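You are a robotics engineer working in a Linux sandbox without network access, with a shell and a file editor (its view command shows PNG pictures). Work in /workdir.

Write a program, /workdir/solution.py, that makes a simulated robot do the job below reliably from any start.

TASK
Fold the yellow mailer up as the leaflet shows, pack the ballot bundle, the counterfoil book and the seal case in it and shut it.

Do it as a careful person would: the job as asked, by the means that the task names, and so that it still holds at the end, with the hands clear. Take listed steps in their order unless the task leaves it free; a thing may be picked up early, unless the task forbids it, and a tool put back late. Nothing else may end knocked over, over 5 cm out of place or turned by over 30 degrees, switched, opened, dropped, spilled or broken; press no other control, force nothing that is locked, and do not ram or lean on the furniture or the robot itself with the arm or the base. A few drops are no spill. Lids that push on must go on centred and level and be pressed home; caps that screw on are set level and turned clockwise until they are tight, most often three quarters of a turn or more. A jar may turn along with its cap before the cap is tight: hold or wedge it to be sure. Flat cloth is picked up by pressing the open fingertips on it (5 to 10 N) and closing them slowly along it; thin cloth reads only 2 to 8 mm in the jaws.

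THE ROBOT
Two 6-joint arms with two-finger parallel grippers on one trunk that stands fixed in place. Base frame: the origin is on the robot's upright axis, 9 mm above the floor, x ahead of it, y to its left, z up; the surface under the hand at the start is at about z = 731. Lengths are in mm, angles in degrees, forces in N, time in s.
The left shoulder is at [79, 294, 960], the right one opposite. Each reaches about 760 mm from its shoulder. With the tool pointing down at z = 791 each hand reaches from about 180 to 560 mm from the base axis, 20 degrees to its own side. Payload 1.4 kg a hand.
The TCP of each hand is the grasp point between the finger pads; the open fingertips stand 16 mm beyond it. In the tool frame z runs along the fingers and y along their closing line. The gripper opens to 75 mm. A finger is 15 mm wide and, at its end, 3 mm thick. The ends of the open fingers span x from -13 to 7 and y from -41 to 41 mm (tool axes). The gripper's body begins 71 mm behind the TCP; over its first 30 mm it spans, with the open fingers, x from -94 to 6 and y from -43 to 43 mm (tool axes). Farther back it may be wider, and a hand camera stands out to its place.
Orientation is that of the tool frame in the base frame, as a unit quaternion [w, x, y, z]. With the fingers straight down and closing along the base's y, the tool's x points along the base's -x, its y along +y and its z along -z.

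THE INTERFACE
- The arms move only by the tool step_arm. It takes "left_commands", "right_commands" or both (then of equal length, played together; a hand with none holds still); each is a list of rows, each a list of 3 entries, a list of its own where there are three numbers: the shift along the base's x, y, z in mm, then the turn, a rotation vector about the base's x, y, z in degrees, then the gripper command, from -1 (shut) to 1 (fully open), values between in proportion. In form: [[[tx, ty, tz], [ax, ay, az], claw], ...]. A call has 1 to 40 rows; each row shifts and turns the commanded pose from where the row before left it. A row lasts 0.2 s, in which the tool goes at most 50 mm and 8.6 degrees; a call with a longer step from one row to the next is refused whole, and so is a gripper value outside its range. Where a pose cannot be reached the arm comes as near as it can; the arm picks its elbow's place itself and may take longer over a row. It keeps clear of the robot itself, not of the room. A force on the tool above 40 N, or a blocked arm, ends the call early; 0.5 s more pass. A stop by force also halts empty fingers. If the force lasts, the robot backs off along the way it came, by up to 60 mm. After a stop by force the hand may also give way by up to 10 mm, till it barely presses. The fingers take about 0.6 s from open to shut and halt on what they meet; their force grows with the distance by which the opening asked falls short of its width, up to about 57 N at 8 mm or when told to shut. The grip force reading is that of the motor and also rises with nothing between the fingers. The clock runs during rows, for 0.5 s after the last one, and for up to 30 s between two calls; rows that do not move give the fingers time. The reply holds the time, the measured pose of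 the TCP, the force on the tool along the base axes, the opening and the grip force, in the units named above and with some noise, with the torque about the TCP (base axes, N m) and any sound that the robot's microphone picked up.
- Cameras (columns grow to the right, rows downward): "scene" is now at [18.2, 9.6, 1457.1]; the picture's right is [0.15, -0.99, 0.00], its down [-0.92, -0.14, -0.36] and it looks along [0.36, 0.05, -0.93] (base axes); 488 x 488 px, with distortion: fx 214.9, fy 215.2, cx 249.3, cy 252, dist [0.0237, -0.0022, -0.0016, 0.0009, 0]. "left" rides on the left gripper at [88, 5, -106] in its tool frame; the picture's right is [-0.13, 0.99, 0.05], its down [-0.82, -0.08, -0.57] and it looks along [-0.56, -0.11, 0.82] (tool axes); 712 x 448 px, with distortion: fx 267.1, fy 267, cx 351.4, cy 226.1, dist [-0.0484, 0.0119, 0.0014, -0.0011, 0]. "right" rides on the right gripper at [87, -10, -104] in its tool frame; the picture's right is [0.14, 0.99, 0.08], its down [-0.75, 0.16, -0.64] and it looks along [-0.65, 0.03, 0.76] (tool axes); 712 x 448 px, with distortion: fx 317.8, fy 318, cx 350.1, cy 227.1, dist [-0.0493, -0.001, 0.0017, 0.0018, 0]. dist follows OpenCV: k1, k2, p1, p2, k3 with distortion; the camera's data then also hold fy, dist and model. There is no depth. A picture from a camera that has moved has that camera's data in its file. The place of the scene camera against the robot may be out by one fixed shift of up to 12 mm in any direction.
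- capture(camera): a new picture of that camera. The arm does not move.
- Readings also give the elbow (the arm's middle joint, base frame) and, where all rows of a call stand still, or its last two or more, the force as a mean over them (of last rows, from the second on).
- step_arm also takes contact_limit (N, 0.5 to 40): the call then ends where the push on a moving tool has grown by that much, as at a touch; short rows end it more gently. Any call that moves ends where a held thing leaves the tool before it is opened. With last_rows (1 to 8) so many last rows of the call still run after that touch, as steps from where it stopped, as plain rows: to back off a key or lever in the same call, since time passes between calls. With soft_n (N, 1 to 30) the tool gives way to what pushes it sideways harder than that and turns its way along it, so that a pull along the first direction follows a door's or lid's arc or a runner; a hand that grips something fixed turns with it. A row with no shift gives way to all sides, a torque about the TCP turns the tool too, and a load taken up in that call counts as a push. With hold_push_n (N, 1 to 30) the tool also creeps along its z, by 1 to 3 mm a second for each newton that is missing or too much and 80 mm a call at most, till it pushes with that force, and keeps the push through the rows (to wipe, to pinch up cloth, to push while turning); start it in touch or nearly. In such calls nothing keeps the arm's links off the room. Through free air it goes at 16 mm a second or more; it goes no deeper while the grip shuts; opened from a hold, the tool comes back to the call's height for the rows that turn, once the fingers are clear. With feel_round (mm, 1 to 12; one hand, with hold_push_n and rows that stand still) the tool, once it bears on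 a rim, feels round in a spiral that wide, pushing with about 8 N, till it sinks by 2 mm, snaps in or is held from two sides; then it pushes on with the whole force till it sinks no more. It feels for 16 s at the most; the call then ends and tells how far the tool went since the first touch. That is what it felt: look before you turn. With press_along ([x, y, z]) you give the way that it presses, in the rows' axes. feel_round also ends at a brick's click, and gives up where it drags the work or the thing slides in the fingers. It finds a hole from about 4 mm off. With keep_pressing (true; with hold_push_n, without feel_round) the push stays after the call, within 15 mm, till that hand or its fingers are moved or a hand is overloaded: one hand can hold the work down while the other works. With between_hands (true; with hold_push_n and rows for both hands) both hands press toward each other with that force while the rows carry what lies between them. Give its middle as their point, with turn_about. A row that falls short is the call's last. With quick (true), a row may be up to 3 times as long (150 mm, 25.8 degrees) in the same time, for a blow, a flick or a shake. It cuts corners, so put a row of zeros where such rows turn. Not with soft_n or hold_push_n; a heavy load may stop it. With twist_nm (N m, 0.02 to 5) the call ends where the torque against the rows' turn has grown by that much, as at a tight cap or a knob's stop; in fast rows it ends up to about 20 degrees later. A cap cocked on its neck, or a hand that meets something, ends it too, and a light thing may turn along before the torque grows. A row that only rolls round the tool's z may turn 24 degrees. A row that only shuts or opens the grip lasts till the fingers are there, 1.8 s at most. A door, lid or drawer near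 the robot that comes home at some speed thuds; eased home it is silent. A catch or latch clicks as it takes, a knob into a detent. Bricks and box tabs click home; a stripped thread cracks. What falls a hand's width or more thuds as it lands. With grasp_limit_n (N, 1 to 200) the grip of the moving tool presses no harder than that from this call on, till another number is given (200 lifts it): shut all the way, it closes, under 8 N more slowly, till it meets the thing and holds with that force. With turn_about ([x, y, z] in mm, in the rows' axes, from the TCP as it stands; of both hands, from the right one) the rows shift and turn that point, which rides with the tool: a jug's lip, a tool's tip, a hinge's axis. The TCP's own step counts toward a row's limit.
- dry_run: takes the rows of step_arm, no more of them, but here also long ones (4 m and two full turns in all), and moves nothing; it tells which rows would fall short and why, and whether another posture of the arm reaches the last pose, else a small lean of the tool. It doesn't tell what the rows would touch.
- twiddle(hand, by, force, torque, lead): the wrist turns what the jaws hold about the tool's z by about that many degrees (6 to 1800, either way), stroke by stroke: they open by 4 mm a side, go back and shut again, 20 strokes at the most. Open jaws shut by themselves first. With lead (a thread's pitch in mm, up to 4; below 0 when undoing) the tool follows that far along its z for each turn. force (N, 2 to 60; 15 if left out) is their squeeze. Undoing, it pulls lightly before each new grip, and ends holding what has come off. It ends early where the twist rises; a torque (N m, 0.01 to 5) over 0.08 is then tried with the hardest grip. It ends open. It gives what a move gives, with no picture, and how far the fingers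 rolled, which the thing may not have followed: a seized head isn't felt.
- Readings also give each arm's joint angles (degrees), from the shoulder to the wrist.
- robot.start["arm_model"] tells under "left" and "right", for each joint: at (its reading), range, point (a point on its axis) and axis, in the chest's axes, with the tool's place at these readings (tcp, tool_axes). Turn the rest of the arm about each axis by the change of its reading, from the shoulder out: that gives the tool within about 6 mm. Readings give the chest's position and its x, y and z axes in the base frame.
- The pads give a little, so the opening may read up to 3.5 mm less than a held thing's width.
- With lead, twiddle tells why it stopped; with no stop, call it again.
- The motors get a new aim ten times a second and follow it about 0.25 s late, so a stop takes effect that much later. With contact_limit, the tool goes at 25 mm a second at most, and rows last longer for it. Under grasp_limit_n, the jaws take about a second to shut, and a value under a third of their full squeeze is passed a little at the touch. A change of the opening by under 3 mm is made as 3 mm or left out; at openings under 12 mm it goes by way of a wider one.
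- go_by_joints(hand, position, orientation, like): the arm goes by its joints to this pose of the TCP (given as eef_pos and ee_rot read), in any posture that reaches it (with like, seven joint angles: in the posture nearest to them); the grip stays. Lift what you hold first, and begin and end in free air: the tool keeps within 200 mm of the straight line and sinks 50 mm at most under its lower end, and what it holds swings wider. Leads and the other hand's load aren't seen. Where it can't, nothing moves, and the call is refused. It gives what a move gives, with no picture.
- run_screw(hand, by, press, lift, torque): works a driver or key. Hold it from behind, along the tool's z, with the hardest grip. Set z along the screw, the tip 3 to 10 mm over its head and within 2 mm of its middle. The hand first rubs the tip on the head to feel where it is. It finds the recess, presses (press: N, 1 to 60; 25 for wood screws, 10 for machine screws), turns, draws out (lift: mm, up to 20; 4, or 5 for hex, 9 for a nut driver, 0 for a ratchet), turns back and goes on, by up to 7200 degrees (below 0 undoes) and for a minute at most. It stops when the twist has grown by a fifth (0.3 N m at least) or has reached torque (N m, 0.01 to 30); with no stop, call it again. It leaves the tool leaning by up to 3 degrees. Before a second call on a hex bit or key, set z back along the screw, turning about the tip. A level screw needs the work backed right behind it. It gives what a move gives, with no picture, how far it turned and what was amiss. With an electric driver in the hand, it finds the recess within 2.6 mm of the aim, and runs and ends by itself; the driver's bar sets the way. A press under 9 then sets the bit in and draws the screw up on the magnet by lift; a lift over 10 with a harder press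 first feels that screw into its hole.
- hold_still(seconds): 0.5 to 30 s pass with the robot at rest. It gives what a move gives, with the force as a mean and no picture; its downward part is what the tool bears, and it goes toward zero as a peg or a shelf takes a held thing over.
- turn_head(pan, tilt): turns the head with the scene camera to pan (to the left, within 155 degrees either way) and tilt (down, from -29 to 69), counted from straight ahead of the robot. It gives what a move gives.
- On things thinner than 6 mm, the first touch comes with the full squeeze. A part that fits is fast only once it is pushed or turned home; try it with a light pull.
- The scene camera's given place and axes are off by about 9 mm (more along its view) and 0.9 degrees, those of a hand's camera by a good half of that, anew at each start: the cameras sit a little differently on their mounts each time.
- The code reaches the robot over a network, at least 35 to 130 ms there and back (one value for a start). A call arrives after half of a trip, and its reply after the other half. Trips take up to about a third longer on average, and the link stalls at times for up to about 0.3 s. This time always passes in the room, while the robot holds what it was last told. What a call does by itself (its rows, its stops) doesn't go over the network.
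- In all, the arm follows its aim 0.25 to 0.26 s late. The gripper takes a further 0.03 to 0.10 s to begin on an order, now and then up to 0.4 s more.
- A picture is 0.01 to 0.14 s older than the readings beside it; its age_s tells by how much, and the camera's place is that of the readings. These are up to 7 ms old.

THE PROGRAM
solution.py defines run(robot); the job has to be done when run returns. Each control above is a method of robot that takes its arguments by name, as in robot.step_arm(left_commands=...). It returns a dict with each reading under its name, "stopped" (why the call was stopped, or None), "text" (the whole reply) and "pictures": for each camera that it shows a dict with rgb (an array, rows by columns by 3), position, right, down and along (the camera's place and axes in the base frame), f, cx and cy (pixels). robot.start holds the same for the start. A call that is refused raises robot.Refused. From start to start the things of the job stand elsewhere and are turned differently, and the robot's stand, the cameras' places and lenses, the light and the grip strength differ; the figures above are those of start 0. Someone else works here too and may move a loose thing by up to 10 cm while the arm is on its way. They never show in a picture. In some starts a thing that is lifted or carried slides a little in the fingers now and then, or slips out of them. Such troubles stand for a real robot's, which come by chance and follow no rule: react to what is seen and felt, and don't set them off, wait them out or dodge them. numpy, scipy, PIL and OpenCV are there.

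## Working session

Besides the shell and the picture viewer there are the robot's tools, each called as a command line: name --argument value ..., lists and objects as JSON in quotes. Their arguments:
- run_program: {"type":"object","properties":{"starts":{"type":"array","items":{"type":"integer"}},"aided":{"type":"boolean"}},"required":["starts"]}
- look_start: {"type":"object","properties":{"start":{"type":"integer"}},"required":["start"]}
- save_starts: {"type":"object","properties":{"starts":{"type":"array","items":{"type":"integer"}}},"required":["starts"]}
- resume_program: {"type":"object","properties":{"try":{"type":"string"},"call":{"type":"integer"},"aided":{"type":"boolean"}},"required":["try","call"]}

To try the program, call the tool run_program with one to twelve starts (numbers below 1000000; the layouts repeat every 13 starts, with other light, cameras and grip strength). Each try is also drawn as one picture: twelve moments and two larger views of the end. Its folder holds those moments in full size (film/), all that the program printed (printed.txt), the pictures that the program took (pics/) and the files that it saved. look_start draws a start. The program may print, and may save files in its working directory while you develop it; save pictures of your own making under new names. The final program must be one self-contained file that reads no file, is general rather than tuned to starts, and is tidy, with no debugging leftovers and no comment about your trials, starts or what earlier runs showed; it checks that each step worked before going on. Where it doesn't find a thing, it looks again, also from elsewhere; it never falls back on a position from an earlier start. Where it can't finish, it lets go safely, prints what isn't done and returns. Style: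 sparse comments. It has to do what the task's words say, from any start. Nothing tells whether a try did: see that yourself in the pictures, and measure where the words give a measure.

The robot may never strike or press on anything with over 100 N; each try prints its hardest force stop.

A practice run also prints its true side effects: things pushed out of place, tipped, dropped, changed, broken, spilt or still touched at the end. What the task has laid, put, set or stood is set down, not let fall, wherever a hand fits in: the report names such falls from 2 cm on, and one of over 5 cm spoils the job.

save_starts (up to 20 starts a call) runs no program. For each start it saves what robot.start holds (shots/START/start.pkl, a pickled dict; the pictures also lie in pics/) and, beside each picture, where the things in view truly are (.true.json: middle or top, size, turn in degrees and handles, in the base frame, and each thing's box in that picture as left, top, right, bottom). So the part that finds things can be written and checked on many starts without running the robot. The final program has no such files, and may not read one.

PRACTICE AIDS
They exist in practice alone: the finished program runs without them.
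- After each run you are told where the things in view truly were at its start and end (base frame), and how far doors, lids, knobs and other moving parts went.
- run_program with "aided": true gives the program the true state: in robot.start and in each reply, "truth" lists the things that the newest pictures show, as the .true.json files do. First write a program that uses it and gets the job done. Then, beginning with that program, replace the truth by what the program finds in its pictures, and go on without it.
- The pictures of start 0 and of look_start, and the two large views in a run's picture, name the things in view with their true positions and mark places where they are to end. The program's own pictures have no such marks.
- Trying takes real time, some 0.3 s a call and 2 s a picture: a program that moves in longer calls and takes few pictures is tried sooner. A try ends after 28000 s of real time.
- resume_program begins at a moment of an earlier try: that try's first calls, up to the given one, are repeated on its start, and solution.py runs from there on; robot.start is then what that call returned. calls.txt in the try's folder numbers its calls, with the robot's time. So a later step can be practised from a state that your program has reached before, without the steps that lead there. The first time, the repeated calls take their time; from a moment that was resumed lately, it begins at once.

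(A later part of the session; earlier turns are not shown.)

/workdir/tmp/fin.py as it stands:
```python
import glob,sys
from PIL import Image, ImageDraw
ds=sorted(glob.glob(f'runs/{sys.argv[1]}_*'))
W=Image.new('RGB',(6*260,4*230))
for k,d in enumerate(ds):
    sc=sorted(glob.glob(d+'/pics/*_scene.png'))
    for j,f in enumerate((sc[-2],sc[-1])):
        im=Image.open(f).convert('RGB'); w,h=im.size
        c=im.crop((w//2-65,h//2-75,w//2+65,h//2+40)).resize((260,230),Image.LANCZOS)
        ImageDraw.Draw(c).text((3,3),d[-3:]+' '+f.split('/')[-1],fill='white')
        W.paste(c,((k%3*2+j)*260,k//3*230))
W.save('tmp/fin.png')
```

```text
truly, at the start (base frame, mm): yellow mailer middle [423.0, 74.0, 738.0], turned 138.0 degrees; ballot bundle middle [580.0, 318.0, 745.0], turned 157.0 degrees; yellow mailer inside top [420.0, 71.0, 740.0], turned 138.0 degrees; counterfoil book middle [425.0, -389.0, 745.0], turned -175.0 degrees; seal case middle [436.0, 374.0, 745.0], turned 131.0 degrees; yellow mailer lid middle [285.0, -77.0, 738.0], turned to -0.0 degrees (shut 90.0, open 0.0); yellow mailer right wall top middle [286.0, 198.0, 738.0], turned to 0.0 degrees (shut 90.0, open 0.0); yellow mailer tuck flap middle [220.0, -150.0, 738.0], turned to -0.0 degrees (shut 90.0, open 0.0); yellow mailer right outer wall middle [315.0, 172.0, 738.0], turned to -0.0 degrees (shut 90.0, open 0.0); yellow mailer right inner wall middle [256.0, 225.0, 738.0], turned to 0.0 degrees (shut 90.0, open 0.0); yellow mailer right lid wing middle [193.0, 6.0, 738.0], turned to 0.0 degrees (shut 90.0, open 0.0); yellow mailer right front ear middle [391.0, 240.0, 738.0], turned to -0.0 degrees (shut 90.0, open 0.0); yellow mailer back wall middle [353.0, -2.0, 738.0], turned to -0.0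 degrees (shut 90.0, open 0.0); yellow mailer left lid wing middle [377.0, -161.0, 738.0], turned to 0.0 degrees (shut 90.0, open 0.0); yellow mailer right back ear middle [254.0, 90.0, 738.0], turned to 0.0 degrees (shut 90.0, open 0.0); yellow mailer left back ear middle [455.0, -92.0, 738.0], turned to 0.0 degrees (shut 90.0, open 0.0)
truly, at the end (base frame, mm): yellow mailer middle [406.0, -1.0, 738.0], turned -85.0 degrees; yellow mailer left wall top middle [397.0, 104.0, 811.0], turned to 90.1 degrees (shut 90.0, open 0.0); yellow mailer right wall top middle [414.0, -106.0, 811.0], turned to 90.2 degrees (shut 90.0, open 0.0); yellow mailer right front ear middle [377.0, -108.0, 774.0], turned to 89.6 degrees (shut 90.0, open 0.0); yellow mailer left front ear middle [361.0, 101.0, 774.0], turned to 89.6 degrees (shut 90.0, open 0.0); yellow mailer left outer wall middle [397.0, 108.0, 775.0], turned to 89.6 degrees (shut 90.0, open 0.0); yellow mailer right outer wall middle [414.0, -109.0, 775.0], turned to 89.6 degrees (shut 90.0, open 0.0); yellow mailer left inner wall middle [397.0, 100.0, 775.0], turned to 89.3 degrees (shut 90.0, open 0.0); yellow mailer left lid wing middle [398.0, 95.0, 782.0], turned to 92.9 degrees (shut 90.0, open 0.0); yellow mailer right inner wall middle [414.0, -102.0, 775.0], turned to 89.3 degrees (shut 90.0, open 0.0); yellow mailer right lid wing middle [414.0, -95.0, 782.0], turned to 94.0 degrees (shut 90.0, open 0.0); yellow mailer front wall middle [339.0, -6.0, 775.0], turned to 89.3 degrees (shut 90.0, open 0.0); yellow mailer tuck flap middle [342.0, -6.0, 774.0], turned to 88.7 degrees (shut 90.0, open 0.0); yellow mailer lid middle [406.0, -1.0, 809.0], turned to 91.0 degrees (shut 90.0, open 0.0); yellow mailer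 back wall middle [471.0, 5.0, 775.0], turned to 91.0 degrees (shut 90.0, open 0.0); leaflet middle [717.0, -437.0, 870.0], turned -102.0 degrees
truly, parts that move: yellow mailer lid turns from 90 (shut) to 0 (open) degrees: -0 at the start, -15.3 to 91 on the way, 91 at the end; yellow mailer right wall top turns from 90 (shut) to 0 (open) degrees: 0 at the start, -0.3 to 95.1 on the way, 90.2 at the end; yellow mailer tuck flap turns from 90 (shut) to 0 (open) degrees: -0 at the start, -0.6 to 141.9 on the way, 88.7 at the end; yellow mailer right outer wall turns from 90 (shut) to 0 (open) degrees: -0 at the start, -0 to 90.3 on the way, 89.6 at the end; yellow mailer right inner wall turns from 90 (shut) to 0 (open) degrees: 0 at the start, 0 to 109.4 on the way, 89.3 at the end; yellow mailer right lid wing turns from 90 (shut) to 0 (open) degrees: 0 at the start, 0 to 171.7 on the way, 94 at the end; yellow mailer right front ear turns from 90 (shut) to 0 (open) degrees: -0 at the start, -72.1 to 172 on the way, 89.6 at the end; yellow mailer back wall turns from 90 (shut) to 0 (open) degrees: -0 at the start, -0.8 to 149.5 on the way, 91 at the end
pack the counterfoil book: the counterfoil book is not in the hand

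start 5717: the program ran to its end; ended at 1113 s after 580 calls; force stops 0; side effects: none; picture: runs/123_start5717/film.png
truly, at the start (base frame, mm): yellow mailer middle [423.0, 74.0, 736.0], turned 138.0 degrees; ballot bundle middle [580.0, 318.0, 742.0], turned 157.0 degrees; yellow mailer inside top [420.0, 71.0, 737.0], turned 138.0 degrees; counterfoil book middle [425.0, -389.0, 742.0], turned -175.0 degrees; seal case middle [436.0, 374.0, 742.0], turned 131.0 degrees; yellow mailer lid middle [285.0, -77.0, 736.0], turned to -0.0 degrees (shut 90.0, open 0.0); yellow mailer right lid wing middle [193.0, 6.0, 736.0], turned to 0.0 degrees (shut 90.0, open 0.0); yellow mailer back wall middle [353.0, -2.0, 736.0], turned to -0.0 degrees (shut 90.0, open 0.0); yellow mailer right back ear middle [254.0, 90.0, 736.0], turned to 0.0 degrees (shut 90.0, open 0.0); yellow mailer tuck flap middle [220.0, -150.0, 736.0], turned to -0.0 degrees (shut 90.0, open 0.0); yellow mailer left lid wing middle [377.0, -161.0, 736.0], turned to 0.0 degrees (shut 90.0, open 0.0); yellow mailer left back ear middle [455.0, -92.0, 736.0], turned to 0.0 degrees (shut 90.0, open 0.0); yellow mailer right outer wall middle [315.0, 172.0, 736.0], turned to -0.0 degrees (shut 90.0, open 0.0); yellow mailer right wall top middle [286.0, 198.0, 736.0], turned to 0.0 degrees (shut 90.0, open 0.0); yellow mailer right inner wall middle [256.0, 225.0, 736.0], turned to 0.0 degrees (shut 90.0, open 0.0); yellow mailer left outer wall middle [530.0, -23.0, 736.0], turned to -0.0 degrees (shut 90.0, open 0.0)
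truly, at the end (base frame, mm): yellow mailer middle [403.0, -2.0, 736.0], turned -85.0 degrees; yellow mailer left wall top middle [394.0, 103.0, 809.0], turned to 90.1 degrees (shut 90.0, open 0.0); yellow mailer right wall top middle [411.0, -107.0, 809.0], turned to 91.6 degrees (shut 90.0, open 0.0); yellow mailer right front ear middle [374.0, -110.0, 771.0], turned to 89.6 degrees (shut 90.0, open 0.0); yellow mailer left front ear middle [358.0, 100.0, 771.0], turned to 89.6 degrees (shut 90.0, open 0.0); yellow mailer left outer wall middle [394.0, 106.0, 772.0], turned to 89.6 degrees (shut 90.0, open 0.0); yellow mailer right outer wall middle [411.0, -110.0, 772.0], turned to 89.6 degrees (shut 90.0, open 0.0); yellow mailer left inner wall middle [395.0, 99.0, 773.0], turned to 89.3 degrees (shut 90.0, open 0.0); yellow mailer left lid wing middle [396.0, 93.0, 779.0], turned to 93.4 degrees (shut 90.0, open 0.0); yellow mailer right inner wall middle [411.0, -103.0, 772.0], turned to 87.9 degrees (shut 90.0, open 0.0); yellow mailer right lid wing middle [411.0, -97.0, 779.0], turned to 92.5 degrees (shut 90.0, open 0.0); yellow mailer front wall middle [336.0, -7.0, 772.0], turned to 89.3 degrees (shut 90.0, open 0.0); yellow mailer tuck flap middle [339.0, -7.0, 771.0], turned to 88.7 degrees (shut 90.0, open 0.0); yellow mailer lid middle [403.0, -2.0, 806.0], turned to 91.0 degrees (shut 90.0, open 0.0); yellow mailer back wall middle [468.0, 3.0, 772.0], turned to 91.0 degrees (shut 90.0, open 0.0); leaflet middle [717.0, -437.0, 867.0], turned -102.0 degrees
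truly, parts that move: yellow mailer lid turns from 90 (shut) to 0 (open) degrees: -0 at the start, -15.7 to 91 on the way, 91 at the end; yellow mailer right lid wing turns from 90 (shut) to 0 (open) degrees: 0 at the start, 0 to 169.2 on the way, 92.5 at the end; yellow mailer back wall turns from 90 (shut) to 0 (open) degrees: -0 at the start, -0.9 to 149.7 on the way, 91 at the end; yellow mailer right back ear turns from 90 (shut) to 0 (open) degrees: 0 at the start, -30.4 to 172 on the way, 89.6 at the end; yellow mailer tuck flap turns from 90 (shut) to 0 (open) degrees: -0 at the start, -1.4 to 140.9 on the way, 88.7 at the end; yellow mailer left lid wing turns from 90 (shut) to 0 (open) degrees: 0 at the start, 0 to 170.2 on the way, 93.4 at the end; yellow mailer left back ear turns from 90 (shut) to 0 (open) degrees: 0 at the start, -30.4 to 159.7 on the way, 89.6 at the end; yellow mailer right outer wall turns from 90 (shut) to 0 (open) degrees: -0 at the start, -0 to 90.3 on the way, 89.6 at the end

start 6718: the program ran to its end; ended at 1090 s after 566 calls; force stops 0; side effects: none; picture: runs/123_start6718/film.png
truly, at the start (base frame, mm): yellow mailer middle [423.0, 74.0, 748.0], turned 138.0 degrees; ballot bundle middle [580.0, 318.0, 755.0], turned 157.0 degrees; yellow mailer inside top [420.0, 71.0, 750.0], turned 138.0 degrees; counterfoil book middle [425.0, -389.0, 755.0], turned -175.0 degrees; seal case middle [436.0, 374.0, 755.0], turned 131.0 degrees; yellow mailer lid middle [285.0, -77.0, 748.0], turned to -0.0 degrees (shut 90.0, open 0.0); yellow mailer right lid wing middle [193.0, 6.0, 748.0], turned to 0.0 degrees (shut 90.0, open 0.0); yellow mailer back wall middle [353.0, -2.0, 748.0], turned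 to -0.0 degrees (shut 90.0, open 0.0); yellow mailer right back ear middle [254.0, 90.0, 748.0], turned to 0.0 degrees (shut 90.0, open 0.0); yellow mailer tuck flap middle [220.0, -150.0, 748.0], turned to -0.0 degrees (shut 90.0, open 0.0); yellow mailer left lid wing middle [377.0, -161.0, 748.0], turned to 0.0 degrees (shut 90.0, open 0.0); yellow mailer left back ear middle [455.0, -92.0, 748.0], turned to 0.0 degrees (shut 90.0, open 0.0); yellow mailer right outer wall middle [315.0, 172.0, 748.0], turned to -0.0 degrees (shut 90.0, open 0.0); yellow mailer right wall top middle [286.0, 198.0, 748.0], turned to 0.0 degrees (shut 90.0, open 0.0); yellow mailer right inner wall middle [256.0, 225.0, 748.0], turned to 0.0 degrees (shut 90.0, open 0.0); yellow mailer left outer wall middle [530.0, -23.0, 748.0], turned to -0.0 degrees (shut 90.0, open 0.0)
truly, at the end (base frame, mm): yellow mailer middle [404.0, 0.0, 748.0], turned -87.0 degrees; yellow mailer left wall top middle [398.0, 105.0, 821.0], turned to 89.7 degrees (shut 90.0, open 0.0); yellow mailer right wall top middle [410.0, -105.0, 821.0], turned to 90.6 degrees (shut 90.0, open 0.0); yellow mailer right front ear middle [373.0, -107.0, 784.0], turned to 89.6 degrees (shut 90.0, open 0.0); yellow mailer left front ear middle [362.0, 103.0, 784.0], turned to 89.6 degrees (shut 90.0, open 0.0); yellow mailer left outer wall middle [398.0, 108.0, 785.0], turned to 89.6 degrees (shut 90.0, open 0.0); yellow mailer right outer wall middle [410.0, -108.0, 785.0], turned to 89.6 degrees (shut 90.0, open 0.0); yellow mailer left inner wall middle [399.0, 101.0, 785.0], turned to 89.7 degrees (shut 90.0, open 0.0); yellow mailer right inner wall middle [409.0, -101.0, 785.0], turned to 88.8 degrees (shut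 90.0, open 0.0); yellow mailer left lid wing middle [399.0, 95.0, 791.0], turned to 93.3 degrees (shut 90.0, open 0.0); yellow mailer right lid wing middle [410.0, -95.0, 791.0], turned to 94.2 degrees (shut 90.0, open 0.0); yellow mailer front wall middle [337.0, -4.0, 784.0], turned to 89.3 degrees (shut 90.0, open 0.0); yellow mailer tuck flap middle [340.0, -3.0, 783.0], turned to 88.7 degrees (shut 90.0, open 0.0); yellow mailer lid middle [404.0, 0.0, 819.0], turned to 91.0 degrees (shut 90.0, open 0.0); leaflet middle [717.0, -437.0, 879.0], turned -102.0 degrees
truly, parts that move: yellow mailer lid turns from 90 (shut) to 0 (open) degrees: -0 at the start, -16.1 to 91 on the way, 91 at the end; yellow mailer right lid wing turns from 90 (shut) to 0 (open) degrees: 0 at the start, -1.1 to 172 on the way, 94.2 at the end; yellow mailer back wall turns from 90 (shut) to 0 (open) degrees: -0 at the start, -1.1 to 149.4 on the way, 91 at the end; yellow mailer right back ear turns from 90 (shut) to 0 (open) degrees: 0 at the start, -29.7 to 168.5 on the way, 89.6 at the end; yellow mailer tuck flap turns from 90 (shut) to 0 (open) degrees: -0 at the start, -1.5 to 138.2 on the way, 88.7 at the end; yellow mailer left lid wing turns from 90 (shut) to 0 (open) degrees: 0 at the start, 0 to 170 on the way, 93.3 at the end; yellow mailer left back ear turns from 90 (shut) to 0 (open) degrees: 0 at the start, -29.7 to 152.3 on the way, 89.6 at the end; yellow mailer right outer wall turns from 90 (shut) to 0 (open) degrees: -0 at the start, -0 to 90.3 on the way, 89.6 at the end
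slide the mailer: a pose is out of reach

start 7719: the program ran to its end; ended at 1270 s after 656 calls; force stops 1, the hardest at 40 N; side effects: none; picture: runs/123_start7719/film.png
truly, at the start (base frame, mm): yellow mailer middle [423.0, 74.0, 745.0], turned 138.0 degrees; ballot bundle middle [580.0, 318.0, 751.0], turned 157.0 degrees; yellow mailer inside top [420.0, 71.0, 746.0], turned 138.0 degrees; counterfoil book middle [425.0, -389.0, 751.0], turned -175.0 degrees; seal case middle [436.0, 374.0, 751.0], turned 131.0 degrees; yellow mailer lid middle [285.0, -77.0, 745.0], turned to -0.0 degrees (shut 90.0, open 0.0); yellow mailer right lid wing middle [193.0, 6.0, 745.0], turned to 0.0 degrees (shut 90.0, open 0.0); yellow mailer back wall middle [353.0, -2.0, 745.0], turned to -0.0 degrees (shut 90.0, open 0.0); yellow mailer tuck flap middle [220.0, -150.0, 745.0], turned to -0.0 degrees (shut 90.0, open 0.0); yellow mailer right back ear middle [254.0, 90.0, 745.0], turned to 0.0 degrees (shut 90.0, open 0.0); yellow mailer left lid wing middle [377.0, -161.0, 745.0], turned to 0.0 degrees (shut 90.0, open 0.0); yellow mailer right wall top middle [286.0, 198.0, 745.0], turned to 0.0 degrees (shut 90.0, open 0.0); yellow mailer right inner wall middle [256.0, 225.0, 745.0], turned to 0.0 degrees (shut 90.0, open 0.0); yellow mailer left back ear middle [455.0, -92.0, 745.0], turned to 0.0 degrees (shut 90.0, open 0.0); yellow mailer right outer wall middle [315.0, 172.0, 745.0], turned to -0.0 degrees (shut 90.0, open 0.0); yellow mailer right front ear middle [391.0, 240.0, 745.0], turned to -0.0 degrees (shut 90.0, open 0.0)
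truly, at the end (base frame, mm): yellow mailer middle [401.0, -1.0, 745.0], turned -85.0 degrees; yellow mailer left wall top middle [392.0, 104.0, 818.0], turned to 88.6 degrees (shut 90.0, open 0.0); yellow mailer right wall top middle [411.0, -106.0, 818.0], turned to 90.2 degrees (shut 90.0, open 0.0); yellow mailer right front ear middle [374.0, -109.0, 780.0], turned to 89.6 degrees (shut 90.0, open 0.0); yellow mailer left front ear middle [355.0, 101.0, 780.0], turned to 89.6 degrees (shut 90.0, open 0.0); yellow mailer left outer wall middle [391.0, 107.0, 781.0], turned to 89.6 degrees (shut 90.0, open 0.0); yellow mailer right outer wall middle [411.0, -109.0, 781.0], turned to 89.6 degrees (shut 90.0, open 0.0); yellow mailer left inner wall middle [392.0, 100.0, 782.0], turned to 90.9 degrees (shut 90.0, open 0.0); yellow mailer left lid wing middle [393.0, 94.0, 788.0], turned to 93.9 degrees (shut 90.0, open 0.0); yellow mailer right inner wall middle [410.0, -102.0, 782.0], turned to 89.2 degrees (shut 90.0, open 0.0); yellow mailer right lid wing middle [410.0, -96.0, 788.0], turned to 93.0 degrees (shut 90.0, open 0.0); yellow mailer front wall middle [335.0, -7.0, 781.0], turned to 89.3 degrees (shut 90.0, open 0.0); yellow mailer tuck flap middle [338.0, -7.0, 780.0], turned to 88.7 degrees (shut 90.0, open 0.0); yellow mailer lid middle [401.0, -1.0, 815.0], turned to 91.0 degrees (shut 90.0, open 0.0); yellow mailer back wall middle [467.0, 5.0, 781.0], turned to 91.0 degrees (shut 90.0, open 0.0); leaflet middle [717.0, -437.0, 876.0], turned -102.0 degrees
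truly, parts that move: yellow mailer lid turns from 90 (shut) to 0 (open) degrees: -0 at the start, -15.3 to 91 on the way, 91 at the end; yellow mailer right lid wing turns from 90 (shut) to 0 (open) degrees: 0 at the start, -1.1 to 169.1 on the way, 93 at the end; yellow mailer back wall turns from 90 (shut) to 0 (open) degrees: -0 at the start, -1 to 149.3 on the way, 91 at the end; yellow mailer tuck flap turns from 90 (shut) to 0 (open) degrees: -0 at the start, -1.4 to 142.9 on the way, 88.7 at the end; yellow mailer right back ear turns from 90 (shut) to 0 (open) degrees: 0 at the start, -29.2 to 171.4 on the way, 89.6 at the end; yellow mailer left lid wing turns from 90 (shut) to 0 (open) degrees: 0 at the start, 0 to 171 on the way, 93.9 at the end; yellow mailer right wall top turns from 90 (shut) to 0 (open) degrees: 0 at the start, -0.3 to 95.4 on the way, 90.2 at the end; yellow mailer right inner wall turns from 90 (shut) to 0 (open) degrees: 0 at the start, 0 to 110.1 on the way, 89.2 at the end
latch the left wall: the tabs do not click

start 8720: the program ran to its end; ended at 1095 s after 592 calls; force stops 0; side effects: none; picture: runs/123_start8720/film.png
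truly, at the start (base frame, mm): yellow mailer middle [423.0, 74.0, 746.0], turned 138.0 degrees; ballot bundle middle [580.0, 318.0, 753.0], turned 157.0 degrees; yellow mailer inside top [420.0, 71.0, 748.0], turned 138.0 degrees; counterfoil book middle [425.0, -389.0, 753.0], turned -175.0 degrees; seal case middle [436.0, 374.0, 753.0], turned 131.0 degrees; yellow mailer lid middle [285.0, -77.0, 746.0], turned to -0.0 degrees (shut 90.0, open 0.0); yellow mailer right lid wing middle [193.0, 6.0, 746.0], turned to 0.0 degrees (shut 90.0, open 0.0); yellow mailer back wall middle [353.0, -2.0, 746.0], turned to -0.0 degrees (shut 90.0, open 0.0); yellow mailer tuck flap middle [220.0, -150.0, 746.0], turned to -0.0 degrees (shut 90.0, open 0.0); yellow mailer right back ear middle [254.0, 90.0, 746.0], turned to 0.0 degrees (shut 90.0, open 0.0); yellow mailer left lid wing middle [377.0, -161.0, 746.0], turned to 0.0 degrees (shut 90.0, open 0.0); yellow mailer right wall top middle [286.0, 198.0, 746.0], turned to 0.0 degrees (shut 90.0, open 0.0); yellow mailer right inner wall middle [256.0, 225.0, 746.0], turned to 0.0 degrees (shut 90.0, open 0.0); yellow mailer right outer wall middle [315.0, 172.0, 746.0], turned to -0.0 degrees (shut 90.0, open 0.0); yellow mailer right front ear middle [391.0, 240.0, 746.0], turned to -0.0 degrees (shut 90.0, open 0.0); yellow mailer left back ear middle [455.0, -92.0, 746.0], turned to 0.0 degrees (shut 90.0, open 0.0)
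truly, at the end (base frame, mm): yellow mailer middle [402.0, -3.0, 746.0], turned -85.0 degrees; yellow mailer left wall top middle [394.0, 102.0, 820.0], turned to 90.3 degrees (shut 90.0, open 0.0); yellow mailer right wall top middle [411.0, -108.0, 820.0], turned to 90.1 degrees (shut 90.0, open 0.0); yellow mailer right front ear middle [374.0, -110.0, 782.0], turned to 89.6 degrees (shut 90.0, open 0.0); yellow mailer left front ear middle [357.0, 99.0, 782.0], turned to 89.6 degrees (shut 90.0, open 0.0); yellow mailer left outer wall middle [394.0, 105.0, 783.0], turned to 89.6 degrees (shut 90.0, open 0.0); yellow mailer right outer wall middle [411.0, -111.0, 783.0], turned to 89.6 degrees (shut 90.0, open 0.0); yellow mailer left inner wall middle [394.0, 98.0, 783.0], turned to 89.1 degrees (shut 90.0, open 0.0); yellow mailer right inner wall middle [410.0, -104.0, 783.0], turned to 89.3 degrees (shut 90.0, open 0.0); yellow mailer right lid wing middle [410.0, -98.0, 790.0], turned to 92.8 degrees (shut 90.0, open 0.0); yellow mailer left lid wing middle [395.0, 92.0, 790.0], turned to 94.1 degrees (shut 90.0, open 0.0); yellow mailer front wall middle [335.0, -8.0, 783.0], turned to 89.3 degrees (shut 90.0, open 0.0); yellow mailer tuck flap middle [338.0, -8.0, 782.0], turned to 88.7 degrees (shut 90.0, open 0.0); yellow mailer lid middle [402.0, -3.0, 817.0], turned to 91.0 degrees (shut 90.0, open 0.0); yellow mailer back wall middle [468.0, 3.0, 783.0], turned to 91.0 degrees (shut 90.0, open 0.0); leaflet middle [717.0, -437.0, 878.0], turned -102.0 degrees
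truly, parts that move: yellow mailer lid turns from 90 (shut) to 0 (open) degrees: -0 at the start, -15.1 to 91 on the way, 91 at the end; yellow mailer right lid wing turns from 90 (shut) to 0 (open) degrees: 0 at the start, 0 to 169 on the way, 92.8 at the end; yellow mailer back wall turns from 90 (shut) to 0 (open) degrees: -0 at the start, -0.7 to 149.4 on the way, 91 at the end; yellow mailer tuck flap turns from 90 (shut) to 0 (open) degrees: -0 at the start, -1.6 to 139.3 on the way, 88.7 at the end; yellow mailer right back ear turns from 90 (shut) to 0 (open) degrees: 0 at the start, -29.5 to 167.7 on the way, 89.6 at the end; yellow mailer left lid wing turns from 90 (shut) to 0 (open) degrees: 0 at the start, 0 to 169.9 on the way, 94.1 at the end; yellow mailer right wall top turns from 90 (shut) to 0 (open) degrees: 0 at the start, -0.3 to 94.4 on the way, 90.1 at the end; yellow mailer right inner wall turns from 90 (shut) to 0 (open) degrees: 0 at the start, 0 to 109.4 on the way, 89.3 at the end
pack the counterfoil book: the counterfoil book is not in the hand
pack the counterfoil book: the counterfoil book is not in the hand

start 9721: the program ran to its end; ended at 998 s after 527 calls; force stops 0; side effects: none; picture: runs/123_start9721/film.png
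truly, at the start (base frame, mm): yellow mailer middle [423.0, 74.0, 750.0], turned 138.0 degrees; ballot bundle middle [580.0, 318.0, 756.0], turned 157.0 degrees; yellow mailer inside top [420.0, 71.0, 751.0], turned 138.0 degrees; counterfoil book middle [425.0, -389.0, 756.0], turned -175.0 degrees; seal case middle [436.0, 374.0, 756.0], turned 131.0 degrees; yellow mailer right front ear middle [391.0, 240.0, 750.0], turned to -0.0 degrees (shut 90.0, open 0.0); yellow mailer right wall top middle [286.0, 198.0, 750.0], turned to 0.0 degrees (shut 90.0, open 0.0); yellow mailer right outer wall middle [315.0, 172.0, 750.0], turned to -0.0 degrees (shut 90.0, open 0.0); yellow mailer right inner wall middle [256.0, 225.0, 750.0], turned to 0.0 degrees (shut 90.0, open 0.0); yellow mailer lid middle [285.0, -77.0, 750.0], turned to -0.0 degrees (shut 90.0, open 0.0); yellow mailer front wall middle [492.0, 151.0, 750.0], turned to 0.0 degrees (shut 90.0, open 0.0); yellow mailer tuck flap middle [220.0, -150.0, 750.0], turned to -0.0 degrees (shut 90.0, open 0.0); yellow mailer right lid wing middle [193.0, 6.0, 750.0], turned to 0.0 degrees (shut 90.0, open 0.0); yellow mailer right back ear middle [254.0, 90.0, 750.0], turned to 0.0 degrees (shut 90.0, open 0.0); yellow mailer back wall middle [353.0, -2.0, 750.0], turned to -0.0 degrees (shut 90.0, open 0.0); yellow mailer left lid wing middle [377.0, -161.0, 750.0], turned to 0.0 degrees (shut 90.0, open 0.0)
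truly, at the end (base frame, mm): yellow mailer middle [403.0, -2.0, 750.0], turned -86.0 degrees; yellow mailer left wall top middle [396.0, 103.0, 823.0], turned to 90.7 degrees (shut 90.0, open 0.0); yellow mailer right wall top middle [410.0, -107.0, 823.0], turned to 90.9 degrees (shut 90.0, open 0.0); yellow mailer right front ear middle [373.0, -109.0, 786.0], turned to 89.6 degrees (shut 90.0, open 0.0); yellow mailer left front ear middle [359.0, 101.0, 786.0], turned to 89.6 degrees (shut 90.0, open 0.0); yellow mailer left outer wall middle [396.0, 107.0, 787.0], turned to 89.6 degrees (shut 90.0, open 0.0); yellow mailer right outer wall middle [410.0, -110.0, 787.0], turned to 89.6 degrees (shut 90.0, open 0.0); yellow mailer left inner wall middle [396.0, 100.0, 787.0], turned to 88.7 degrees (shut 90.0, open 0.0); yellow mailer left lid wing middle [397.0, 94.0, 793.0], turned to 93.5 degrees (shut 90.0, open 0.0); yellow mailer right inner wall middle [410.0, -103.0, 787.0], turned to 88.6 degrees (shut 90.0, open 0.0); yellow mailer right lid wing middle [410.0, -97.0, 793.0], turned to 92.3 degrees (shut 90.0, open 0.0); yellow mailer front wall middle [336.0, -6.0, 786.0], turned to 89.3 degrees (shut 90.0, open 0.0); yellow mailer tuck flap middle [339.0, -6.0, 785.0], turned to 88.7 degrees (shut 90.0, open 0.0); yellow mailer lid middle [403.0, -2.0, 821.0], turned to 91.0 degrees (shut 90.0, open 0.0); yellow mailer back wall middle [469.0, 3.0, 787.0], turned to 91.0 degrees (shut 90.0, open 0.0); leaflet middle [717.0, -437.0, 881.0], turned -102.0 degrees
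truly, parts that move: yellow mailer right front ear turns from 90 (shut) to 0 (open) degrees: -0 at the start, -72.6 to 172 on the way, 89.6 at the end; yellow mailer right wall top turns from 90 (shut) to 0 (open) degrees: 0 at the start, -0.3 to 96 on the way, 90.9 at the end; yellow mailer right outer wall turns from 90 (shut) to 0 (open) degrees: -0 at the start, -0 to 90.3 on the way, 89.6 at the end; yellow mailer right inner wall turns from 90 (shut) to 0 (open) degrees: 0 at the start, 0 to 109.4 on the way, 88.6 at the end; yellow mailer lid turns from 90 (shut) to 0 (open) degrees: -0 at the start, -16 to 91 on the way, 91 at the end; yellow mailer front wall turns from 90 (shut) to 0 (open) degrees: 0 at the start, 0 to 159.8 on the way, 89.3 at the end; yellow mailer tuck flap turns from 90 (shut) to 0 (open) degrees: -0 at the start, -0.1 to 143.8 on the way, 88.7 at the end; yellow mailer right lid wing turns from 90 (shut) to 0 (open) degrees: 0 at the start, 0 to 168.8 on the way, 92.3 at the end

start 10722: the program ran to its end; ended at 997 s after 527 calls; force stops 0; side effects: none; picture: runs/123_start10722/film.png
truly, at the start (base frame, mm): yellow mailer middle [423.0, 74.0, 740.0], turned 138.0 degrees; ballot bundle middle [580.0, 318.0, 746.0], turned 157.0 degrees; yellow mailer inside top [420.0, 71.0, 741.0], turned 138.0 degrees; counterfoil book middle [425.0, -389.0, 746.0], turned -175.0 degrees; seal case middle [436.0, 374.0, 746.0], turned 131.0 degrees; yellow mailer right outer wall middle [315.0, 172.0, 740.0], turned to -0.0 degrees (shut 90.0, open 0.0); yellow mailer lid middle [285.0, -77.0, 740.0], turned to -0.0 degrees (shut 90.0, open 0.0); yellow mailer right wall top middle [286.0, 198.0, 740.0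], turned to 0.0 degrees (shut 90.0, open 0.0); yellow mailer right front ear middle [391.0, 240.0, 740.0], turned to -0.0 degrees (shut 90.0, open 0.0); yellow mailer right lid wing middle [193.0, 6.0, 740.0], turned to 0.0 degrees (shut 90.0, open 0.0); yellow mailer back wall middle [353.0, -2.0, 740.0], turned to -0.0 degrees (shut 90.0, open 0.0); yellow mailer right inner wall middle [256.0, 225.0, 740.0], turned to 0.0 degrees (shut 90.0, open 0.0); yellow mailer right back ear middle [254.0, 90.0, 740.0], turned to 0.0 degrees (shut 90.0, open 0.0); yellow mailer tuck flap middle [220.0, -150.0, 740.0], turned to -0.0 degrees (shut 90.0, open 0.0); yellow mailer front wall middle [492.0, 151.0, 740.0], turned to 0.0 degrees (shut 90.0, open 0.0); yellow mailer left lid wing middle [377.0, -161.0, 740.0], turned to 0.0 degrees (shut 90.0, open 0.0)
truly, at the end (base frame, mm): yellow mailer middle [404.0, -1.0, 740.0], turned -86.0 degrees; yellow mailer left wall top middle [396.0, 104.0, 813.0], turned to 91.1 degrees (shut 90.0, open 0.0); yellow mailer right wall top middle [411.0, -106.0, 813.0], turned to 89.7 degrees (shut 90.0, open 0.0); yellow mailer right front ear middle [375.0, -109.0, 775.0], turned to 89.6 degrees (shut 90.0, open 0.0); yellow mailer left front ear middle [360.0, 101.0, 775.0], turned to 89.6 degrees (shut 90.0, open 0.0); yellow mailer left outer wall middle [396.0, 107.0, 776.0], turned to 89.6 degrees (shut 90.0, open 0.0); yellow mailer right outer wall middle [412.0, -109.0, 776.0], turned to 89.6 degrees (shut 90.0, open 0.0); yellow mailer left inner wall middle [396.0, 100.0, 777.0], turned to 88.4 degrees (shut 90.0, open 0.0); yellow mailer left lid wing middle [397.0, 94.0, 783.0], turned to 93.3 degrees (shut 90.0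, open 0.0); yellow mailer right inner wall middle [411.0, -102.0, 777.0], turned to 89.7 degrees (shut 90.0, open 0.0); yellow mailer right lid wing middle [411.0, -97.0, 783.0], turned to 92.8 degrees (shut 90.0, open 0.0); yellow mailer front wall middle [337.0, -6.0, 776.0], turned to 89.3 degrees (shut 90.0, open 0.0); yellow mailer tuck flap middle [340.0, -6.0, 775.0], turned to 88.7 degrees (shut 90.0, open 0.0); yellow mailer lid middle [404.0, -1.0, 810.0], turned to 91.0 degrees (shut 90.0, open 0.0); yellow mailer back wall middle [469.0, 4.0, 776.0], turned to 91.0 degrees (shut 90.0, open 0.0); leaflet middle [717.0, -437.0, 871.0], turned -102.0 degrees
truly, parts that move: yellow mailer right outer wall turns from 90 (shut) to 0 (open) degrees: -0 at the start, -0 to 90.3 on the way, 89.6 at the end; yellow mailer lid turns from 90 (shut) to 0 (open) degrees: -0 at the start, -16.4 to 91 on the way, 91 at the end; yellow mailer right wall top turns from 90 (shut) to 0 (open) degrees: 0 at the start, -0.3 to 93.6 on the way, 89.7 at the end; yellow mailer right front ear turns from 90 (shut) to 0 (open) degrees: -0 at the start, -73.9 to 172 on the way, 89.6 at the end; yellow mailer right lid wing turns from 90 (shut) to 0 (open) degrees: 0 at the start, 0 to 169.7 on the way, 92.8 at the end; yellow mailer back wall turns from 90 (shut) to 0 (open) degrees: -0 at the start, -0.8 to 149.7 on the way, 91 at the end; yellow mailer right inner wall turns from 90 (shut) to 0 (open) degrees: 0 at the start, 0 to 109.4 on the way, 89.7 at the end; yellow mailer right back ear turns from 90 (shut) to 0 (open) degrees: 0 at the start, -30.4 to 170.4 on the way, 89.6 at the end
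```

```bash
cd /workdir && python tmp/fin.py 123; cmp solution.py runs/123_start7719/solution.py && cmp solution.py runs/122_start700/solution.py && echo same; grep -v "step_arm$\|capture$\|turn_head$" runs/123_start7719/calls.txt | head; ls runs/123_start7719/film; grep -n "tabs do not click" -B28 -A6 solution.py | head -80; grep -n "stopped" -B3 -A6 solution.py | head -50
```

```text
same
00_0s.png
01_90s.png
02_197s.png
03_405s.png
04_532s.png
05_737s.png
06_901s.png
07_957s.png
08_1023s.png
09_1103s.png
10_1178s.png
11_1270s.png
1445-            return on_side_wall(12, z, 33, grip).but(force=push * vec(0.13, -0.03, -1))
1446-
1447-        def knead(push, squeeze):
1448-            self.go(hand, astride(15, push), astride(0, push), rest=4, most_strain=110, grasp_limit_n=squeeze)
1449-            self.go(hand, astride(15, push), rest=3, most_strain=110)
1450-
1451-        self.go(hand, astride(0, z=24), rest=3, grasp_limit_n=35)
1452-        if self.arms.opening(hand) > 13 or norm(self.miss(hand)) > 15:
1453-            raise Trouble("the inner wall has not gone down")
1454-        self.go(hand, astride(15, z=24), rest=2)
1455-        self.go(hand, astride(15), mm=3)
1456-        if self.miss(hand)[2] > 9:
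1457-            raise Trouble("the hand does not get down on the wall")
1458-        self.go(hand, astride(15, 13), rest=2)
1459-        for push, squeeze in 2 * ((13, 40), (15, 12), (17, 12), (17, 35), (19, 12), (21, 25), (22, 12)):
1460-            if self.arms.clicks < 2:
1461-                knead(push, squeeze)
1462-        if self.arms.clicks:
1463-            for push in (16, 19, 22):
1464-                knead(push, 15)
1465-
1466-    def latch(self, hand):
1467-        with suppress(Trouble):
1468-            self.roll_in(hand)
1469-            self.seat(hand)
1470-        if not self.arms.clicks:
1471-            self.go(hand, self.here(hand).but(), *[rolling(a).but() for a in (170, 160, 135, 110, 90, 75)],
1472-                    rolling(75).but().within(about([0, 108.3, 0], [-45, 0, 0])), mm=8)
1473:            raise Trouble("the tabs do not click")
1474-        self.box.fast |= {"front", "back"} if self.box.fast else set()
1475-        self.box.fast |= {name for name in CREASES if hand in name and "wing" not in name}
1476-        self.box.fold.update(dict.fromkeys(self.box.fast, 90.0), front=89.0, back=90.5)
1477-        self.go(hand, on_side_wall(12, 19, 33, 15), on_side_wall(12, 19, 33, 30), on_side_wall(4, 45, 33, 30), mm=8)
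1478-        self.go(hand, on_side_wall(-32, 110, 33, 30), HOME)
1479-
724-            self.reply = self.robot.step_arm(quick=True, **rows, **options)
725-            text, moving, options = self.reply["text"], list(paths), {}
726-            self.clicks += sum(line.count("click") for line in text.splitlines() if line.startswith("heard"))
727:            if self.reply["stopped"]:
728-                self.take_stock(*SIDE)
729:                row = re.search(r"stopped in row (\d+).*left the tool", text)
730-                if not row:
731:                    raise Trouble(self.reply["stopped"])
732-                moving, end = list(SIDE), begin + int(row[1]) - 1
733-                continue
734-            short = dict(re.findall(r"(left|right) hand out of reach.*?row (\d+)", text))
735-            end = min([end] + [begin + int(row) for row in short.values()])
736-            self.command = {hand: poses[hand][end] for hand in SIDE}
737-            self.aim = {hand: steps[hand][end] for hand in SIDE}
--
740-                raise Trouble("a pose is out of reach")
741-            if end == total:
742-                return self.learn_sag(paths)
743:        raise Trouble("the move keeps being stopped")
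744-
745-    def learn_sag(self, paths):
746-        for hand, path in paths.items():
747-            miss = Aim(self.at(hand)).joints(hand)[0] - path[-1].joints(hand)[0]
748-            if not any(step.force.any() for step in path) and abs(miss).max() < 2:
749-                self.sag[hand] += 0.1 * miss
```

View /workdir/tmp/fin.png

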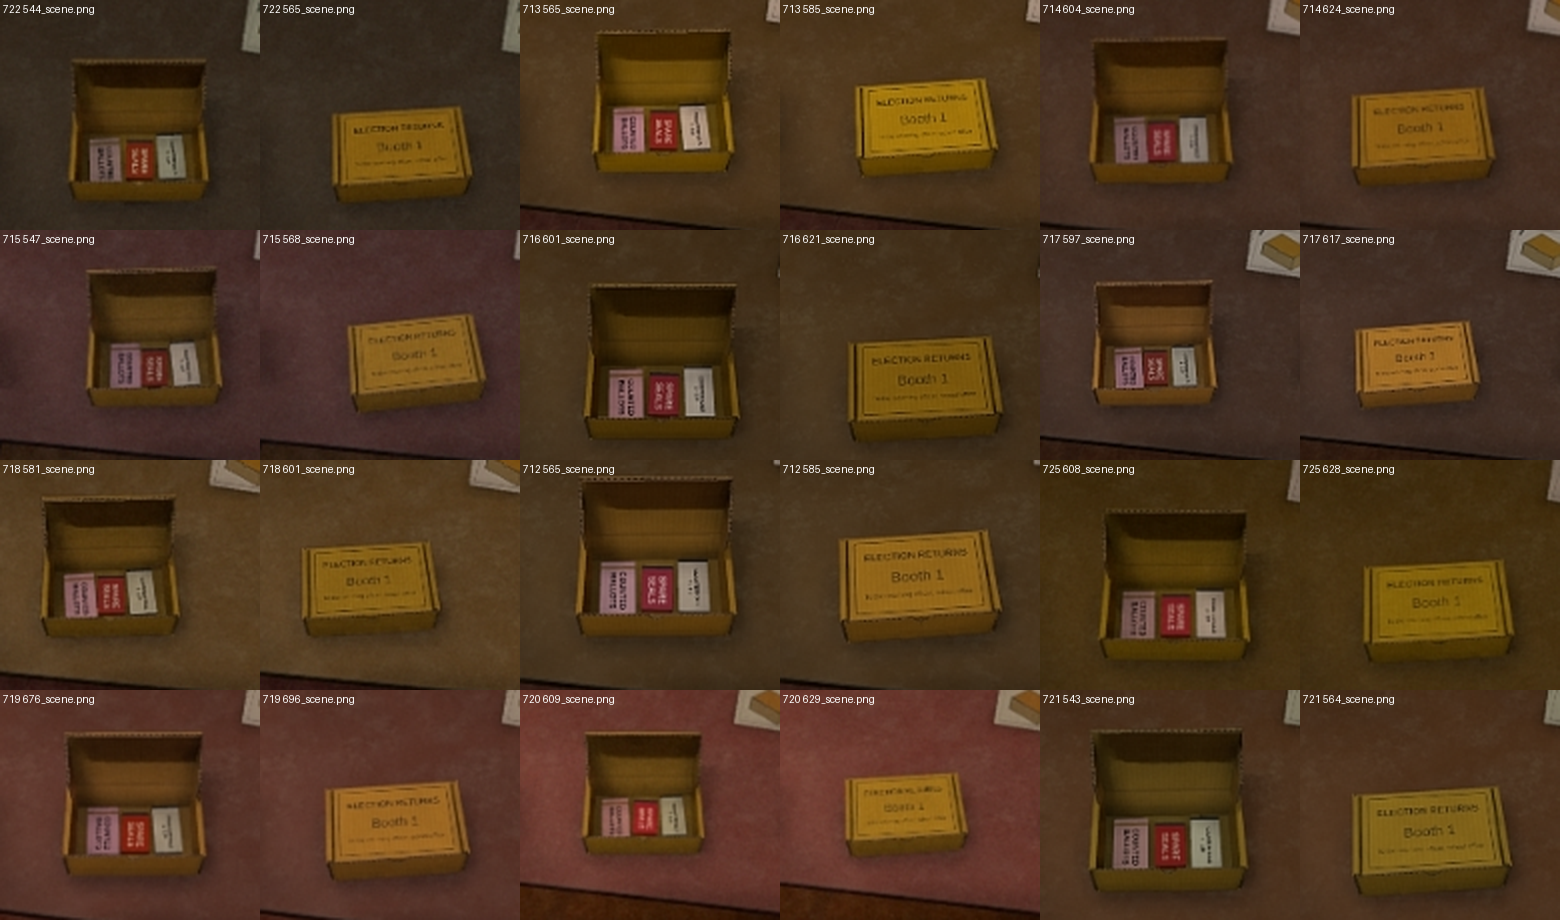

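View /workdir/runs/123_start7719/film.png

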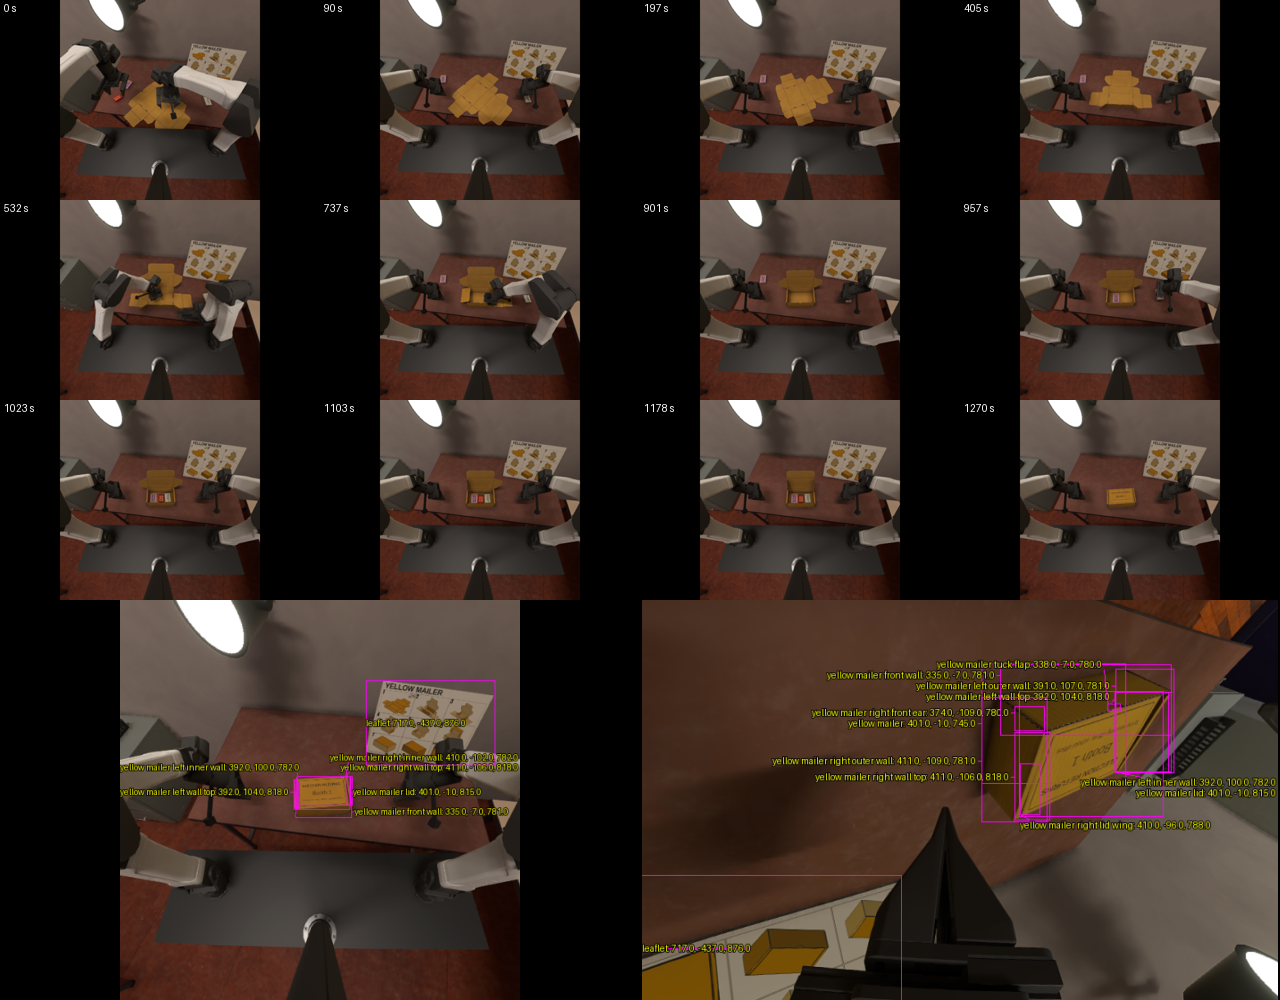

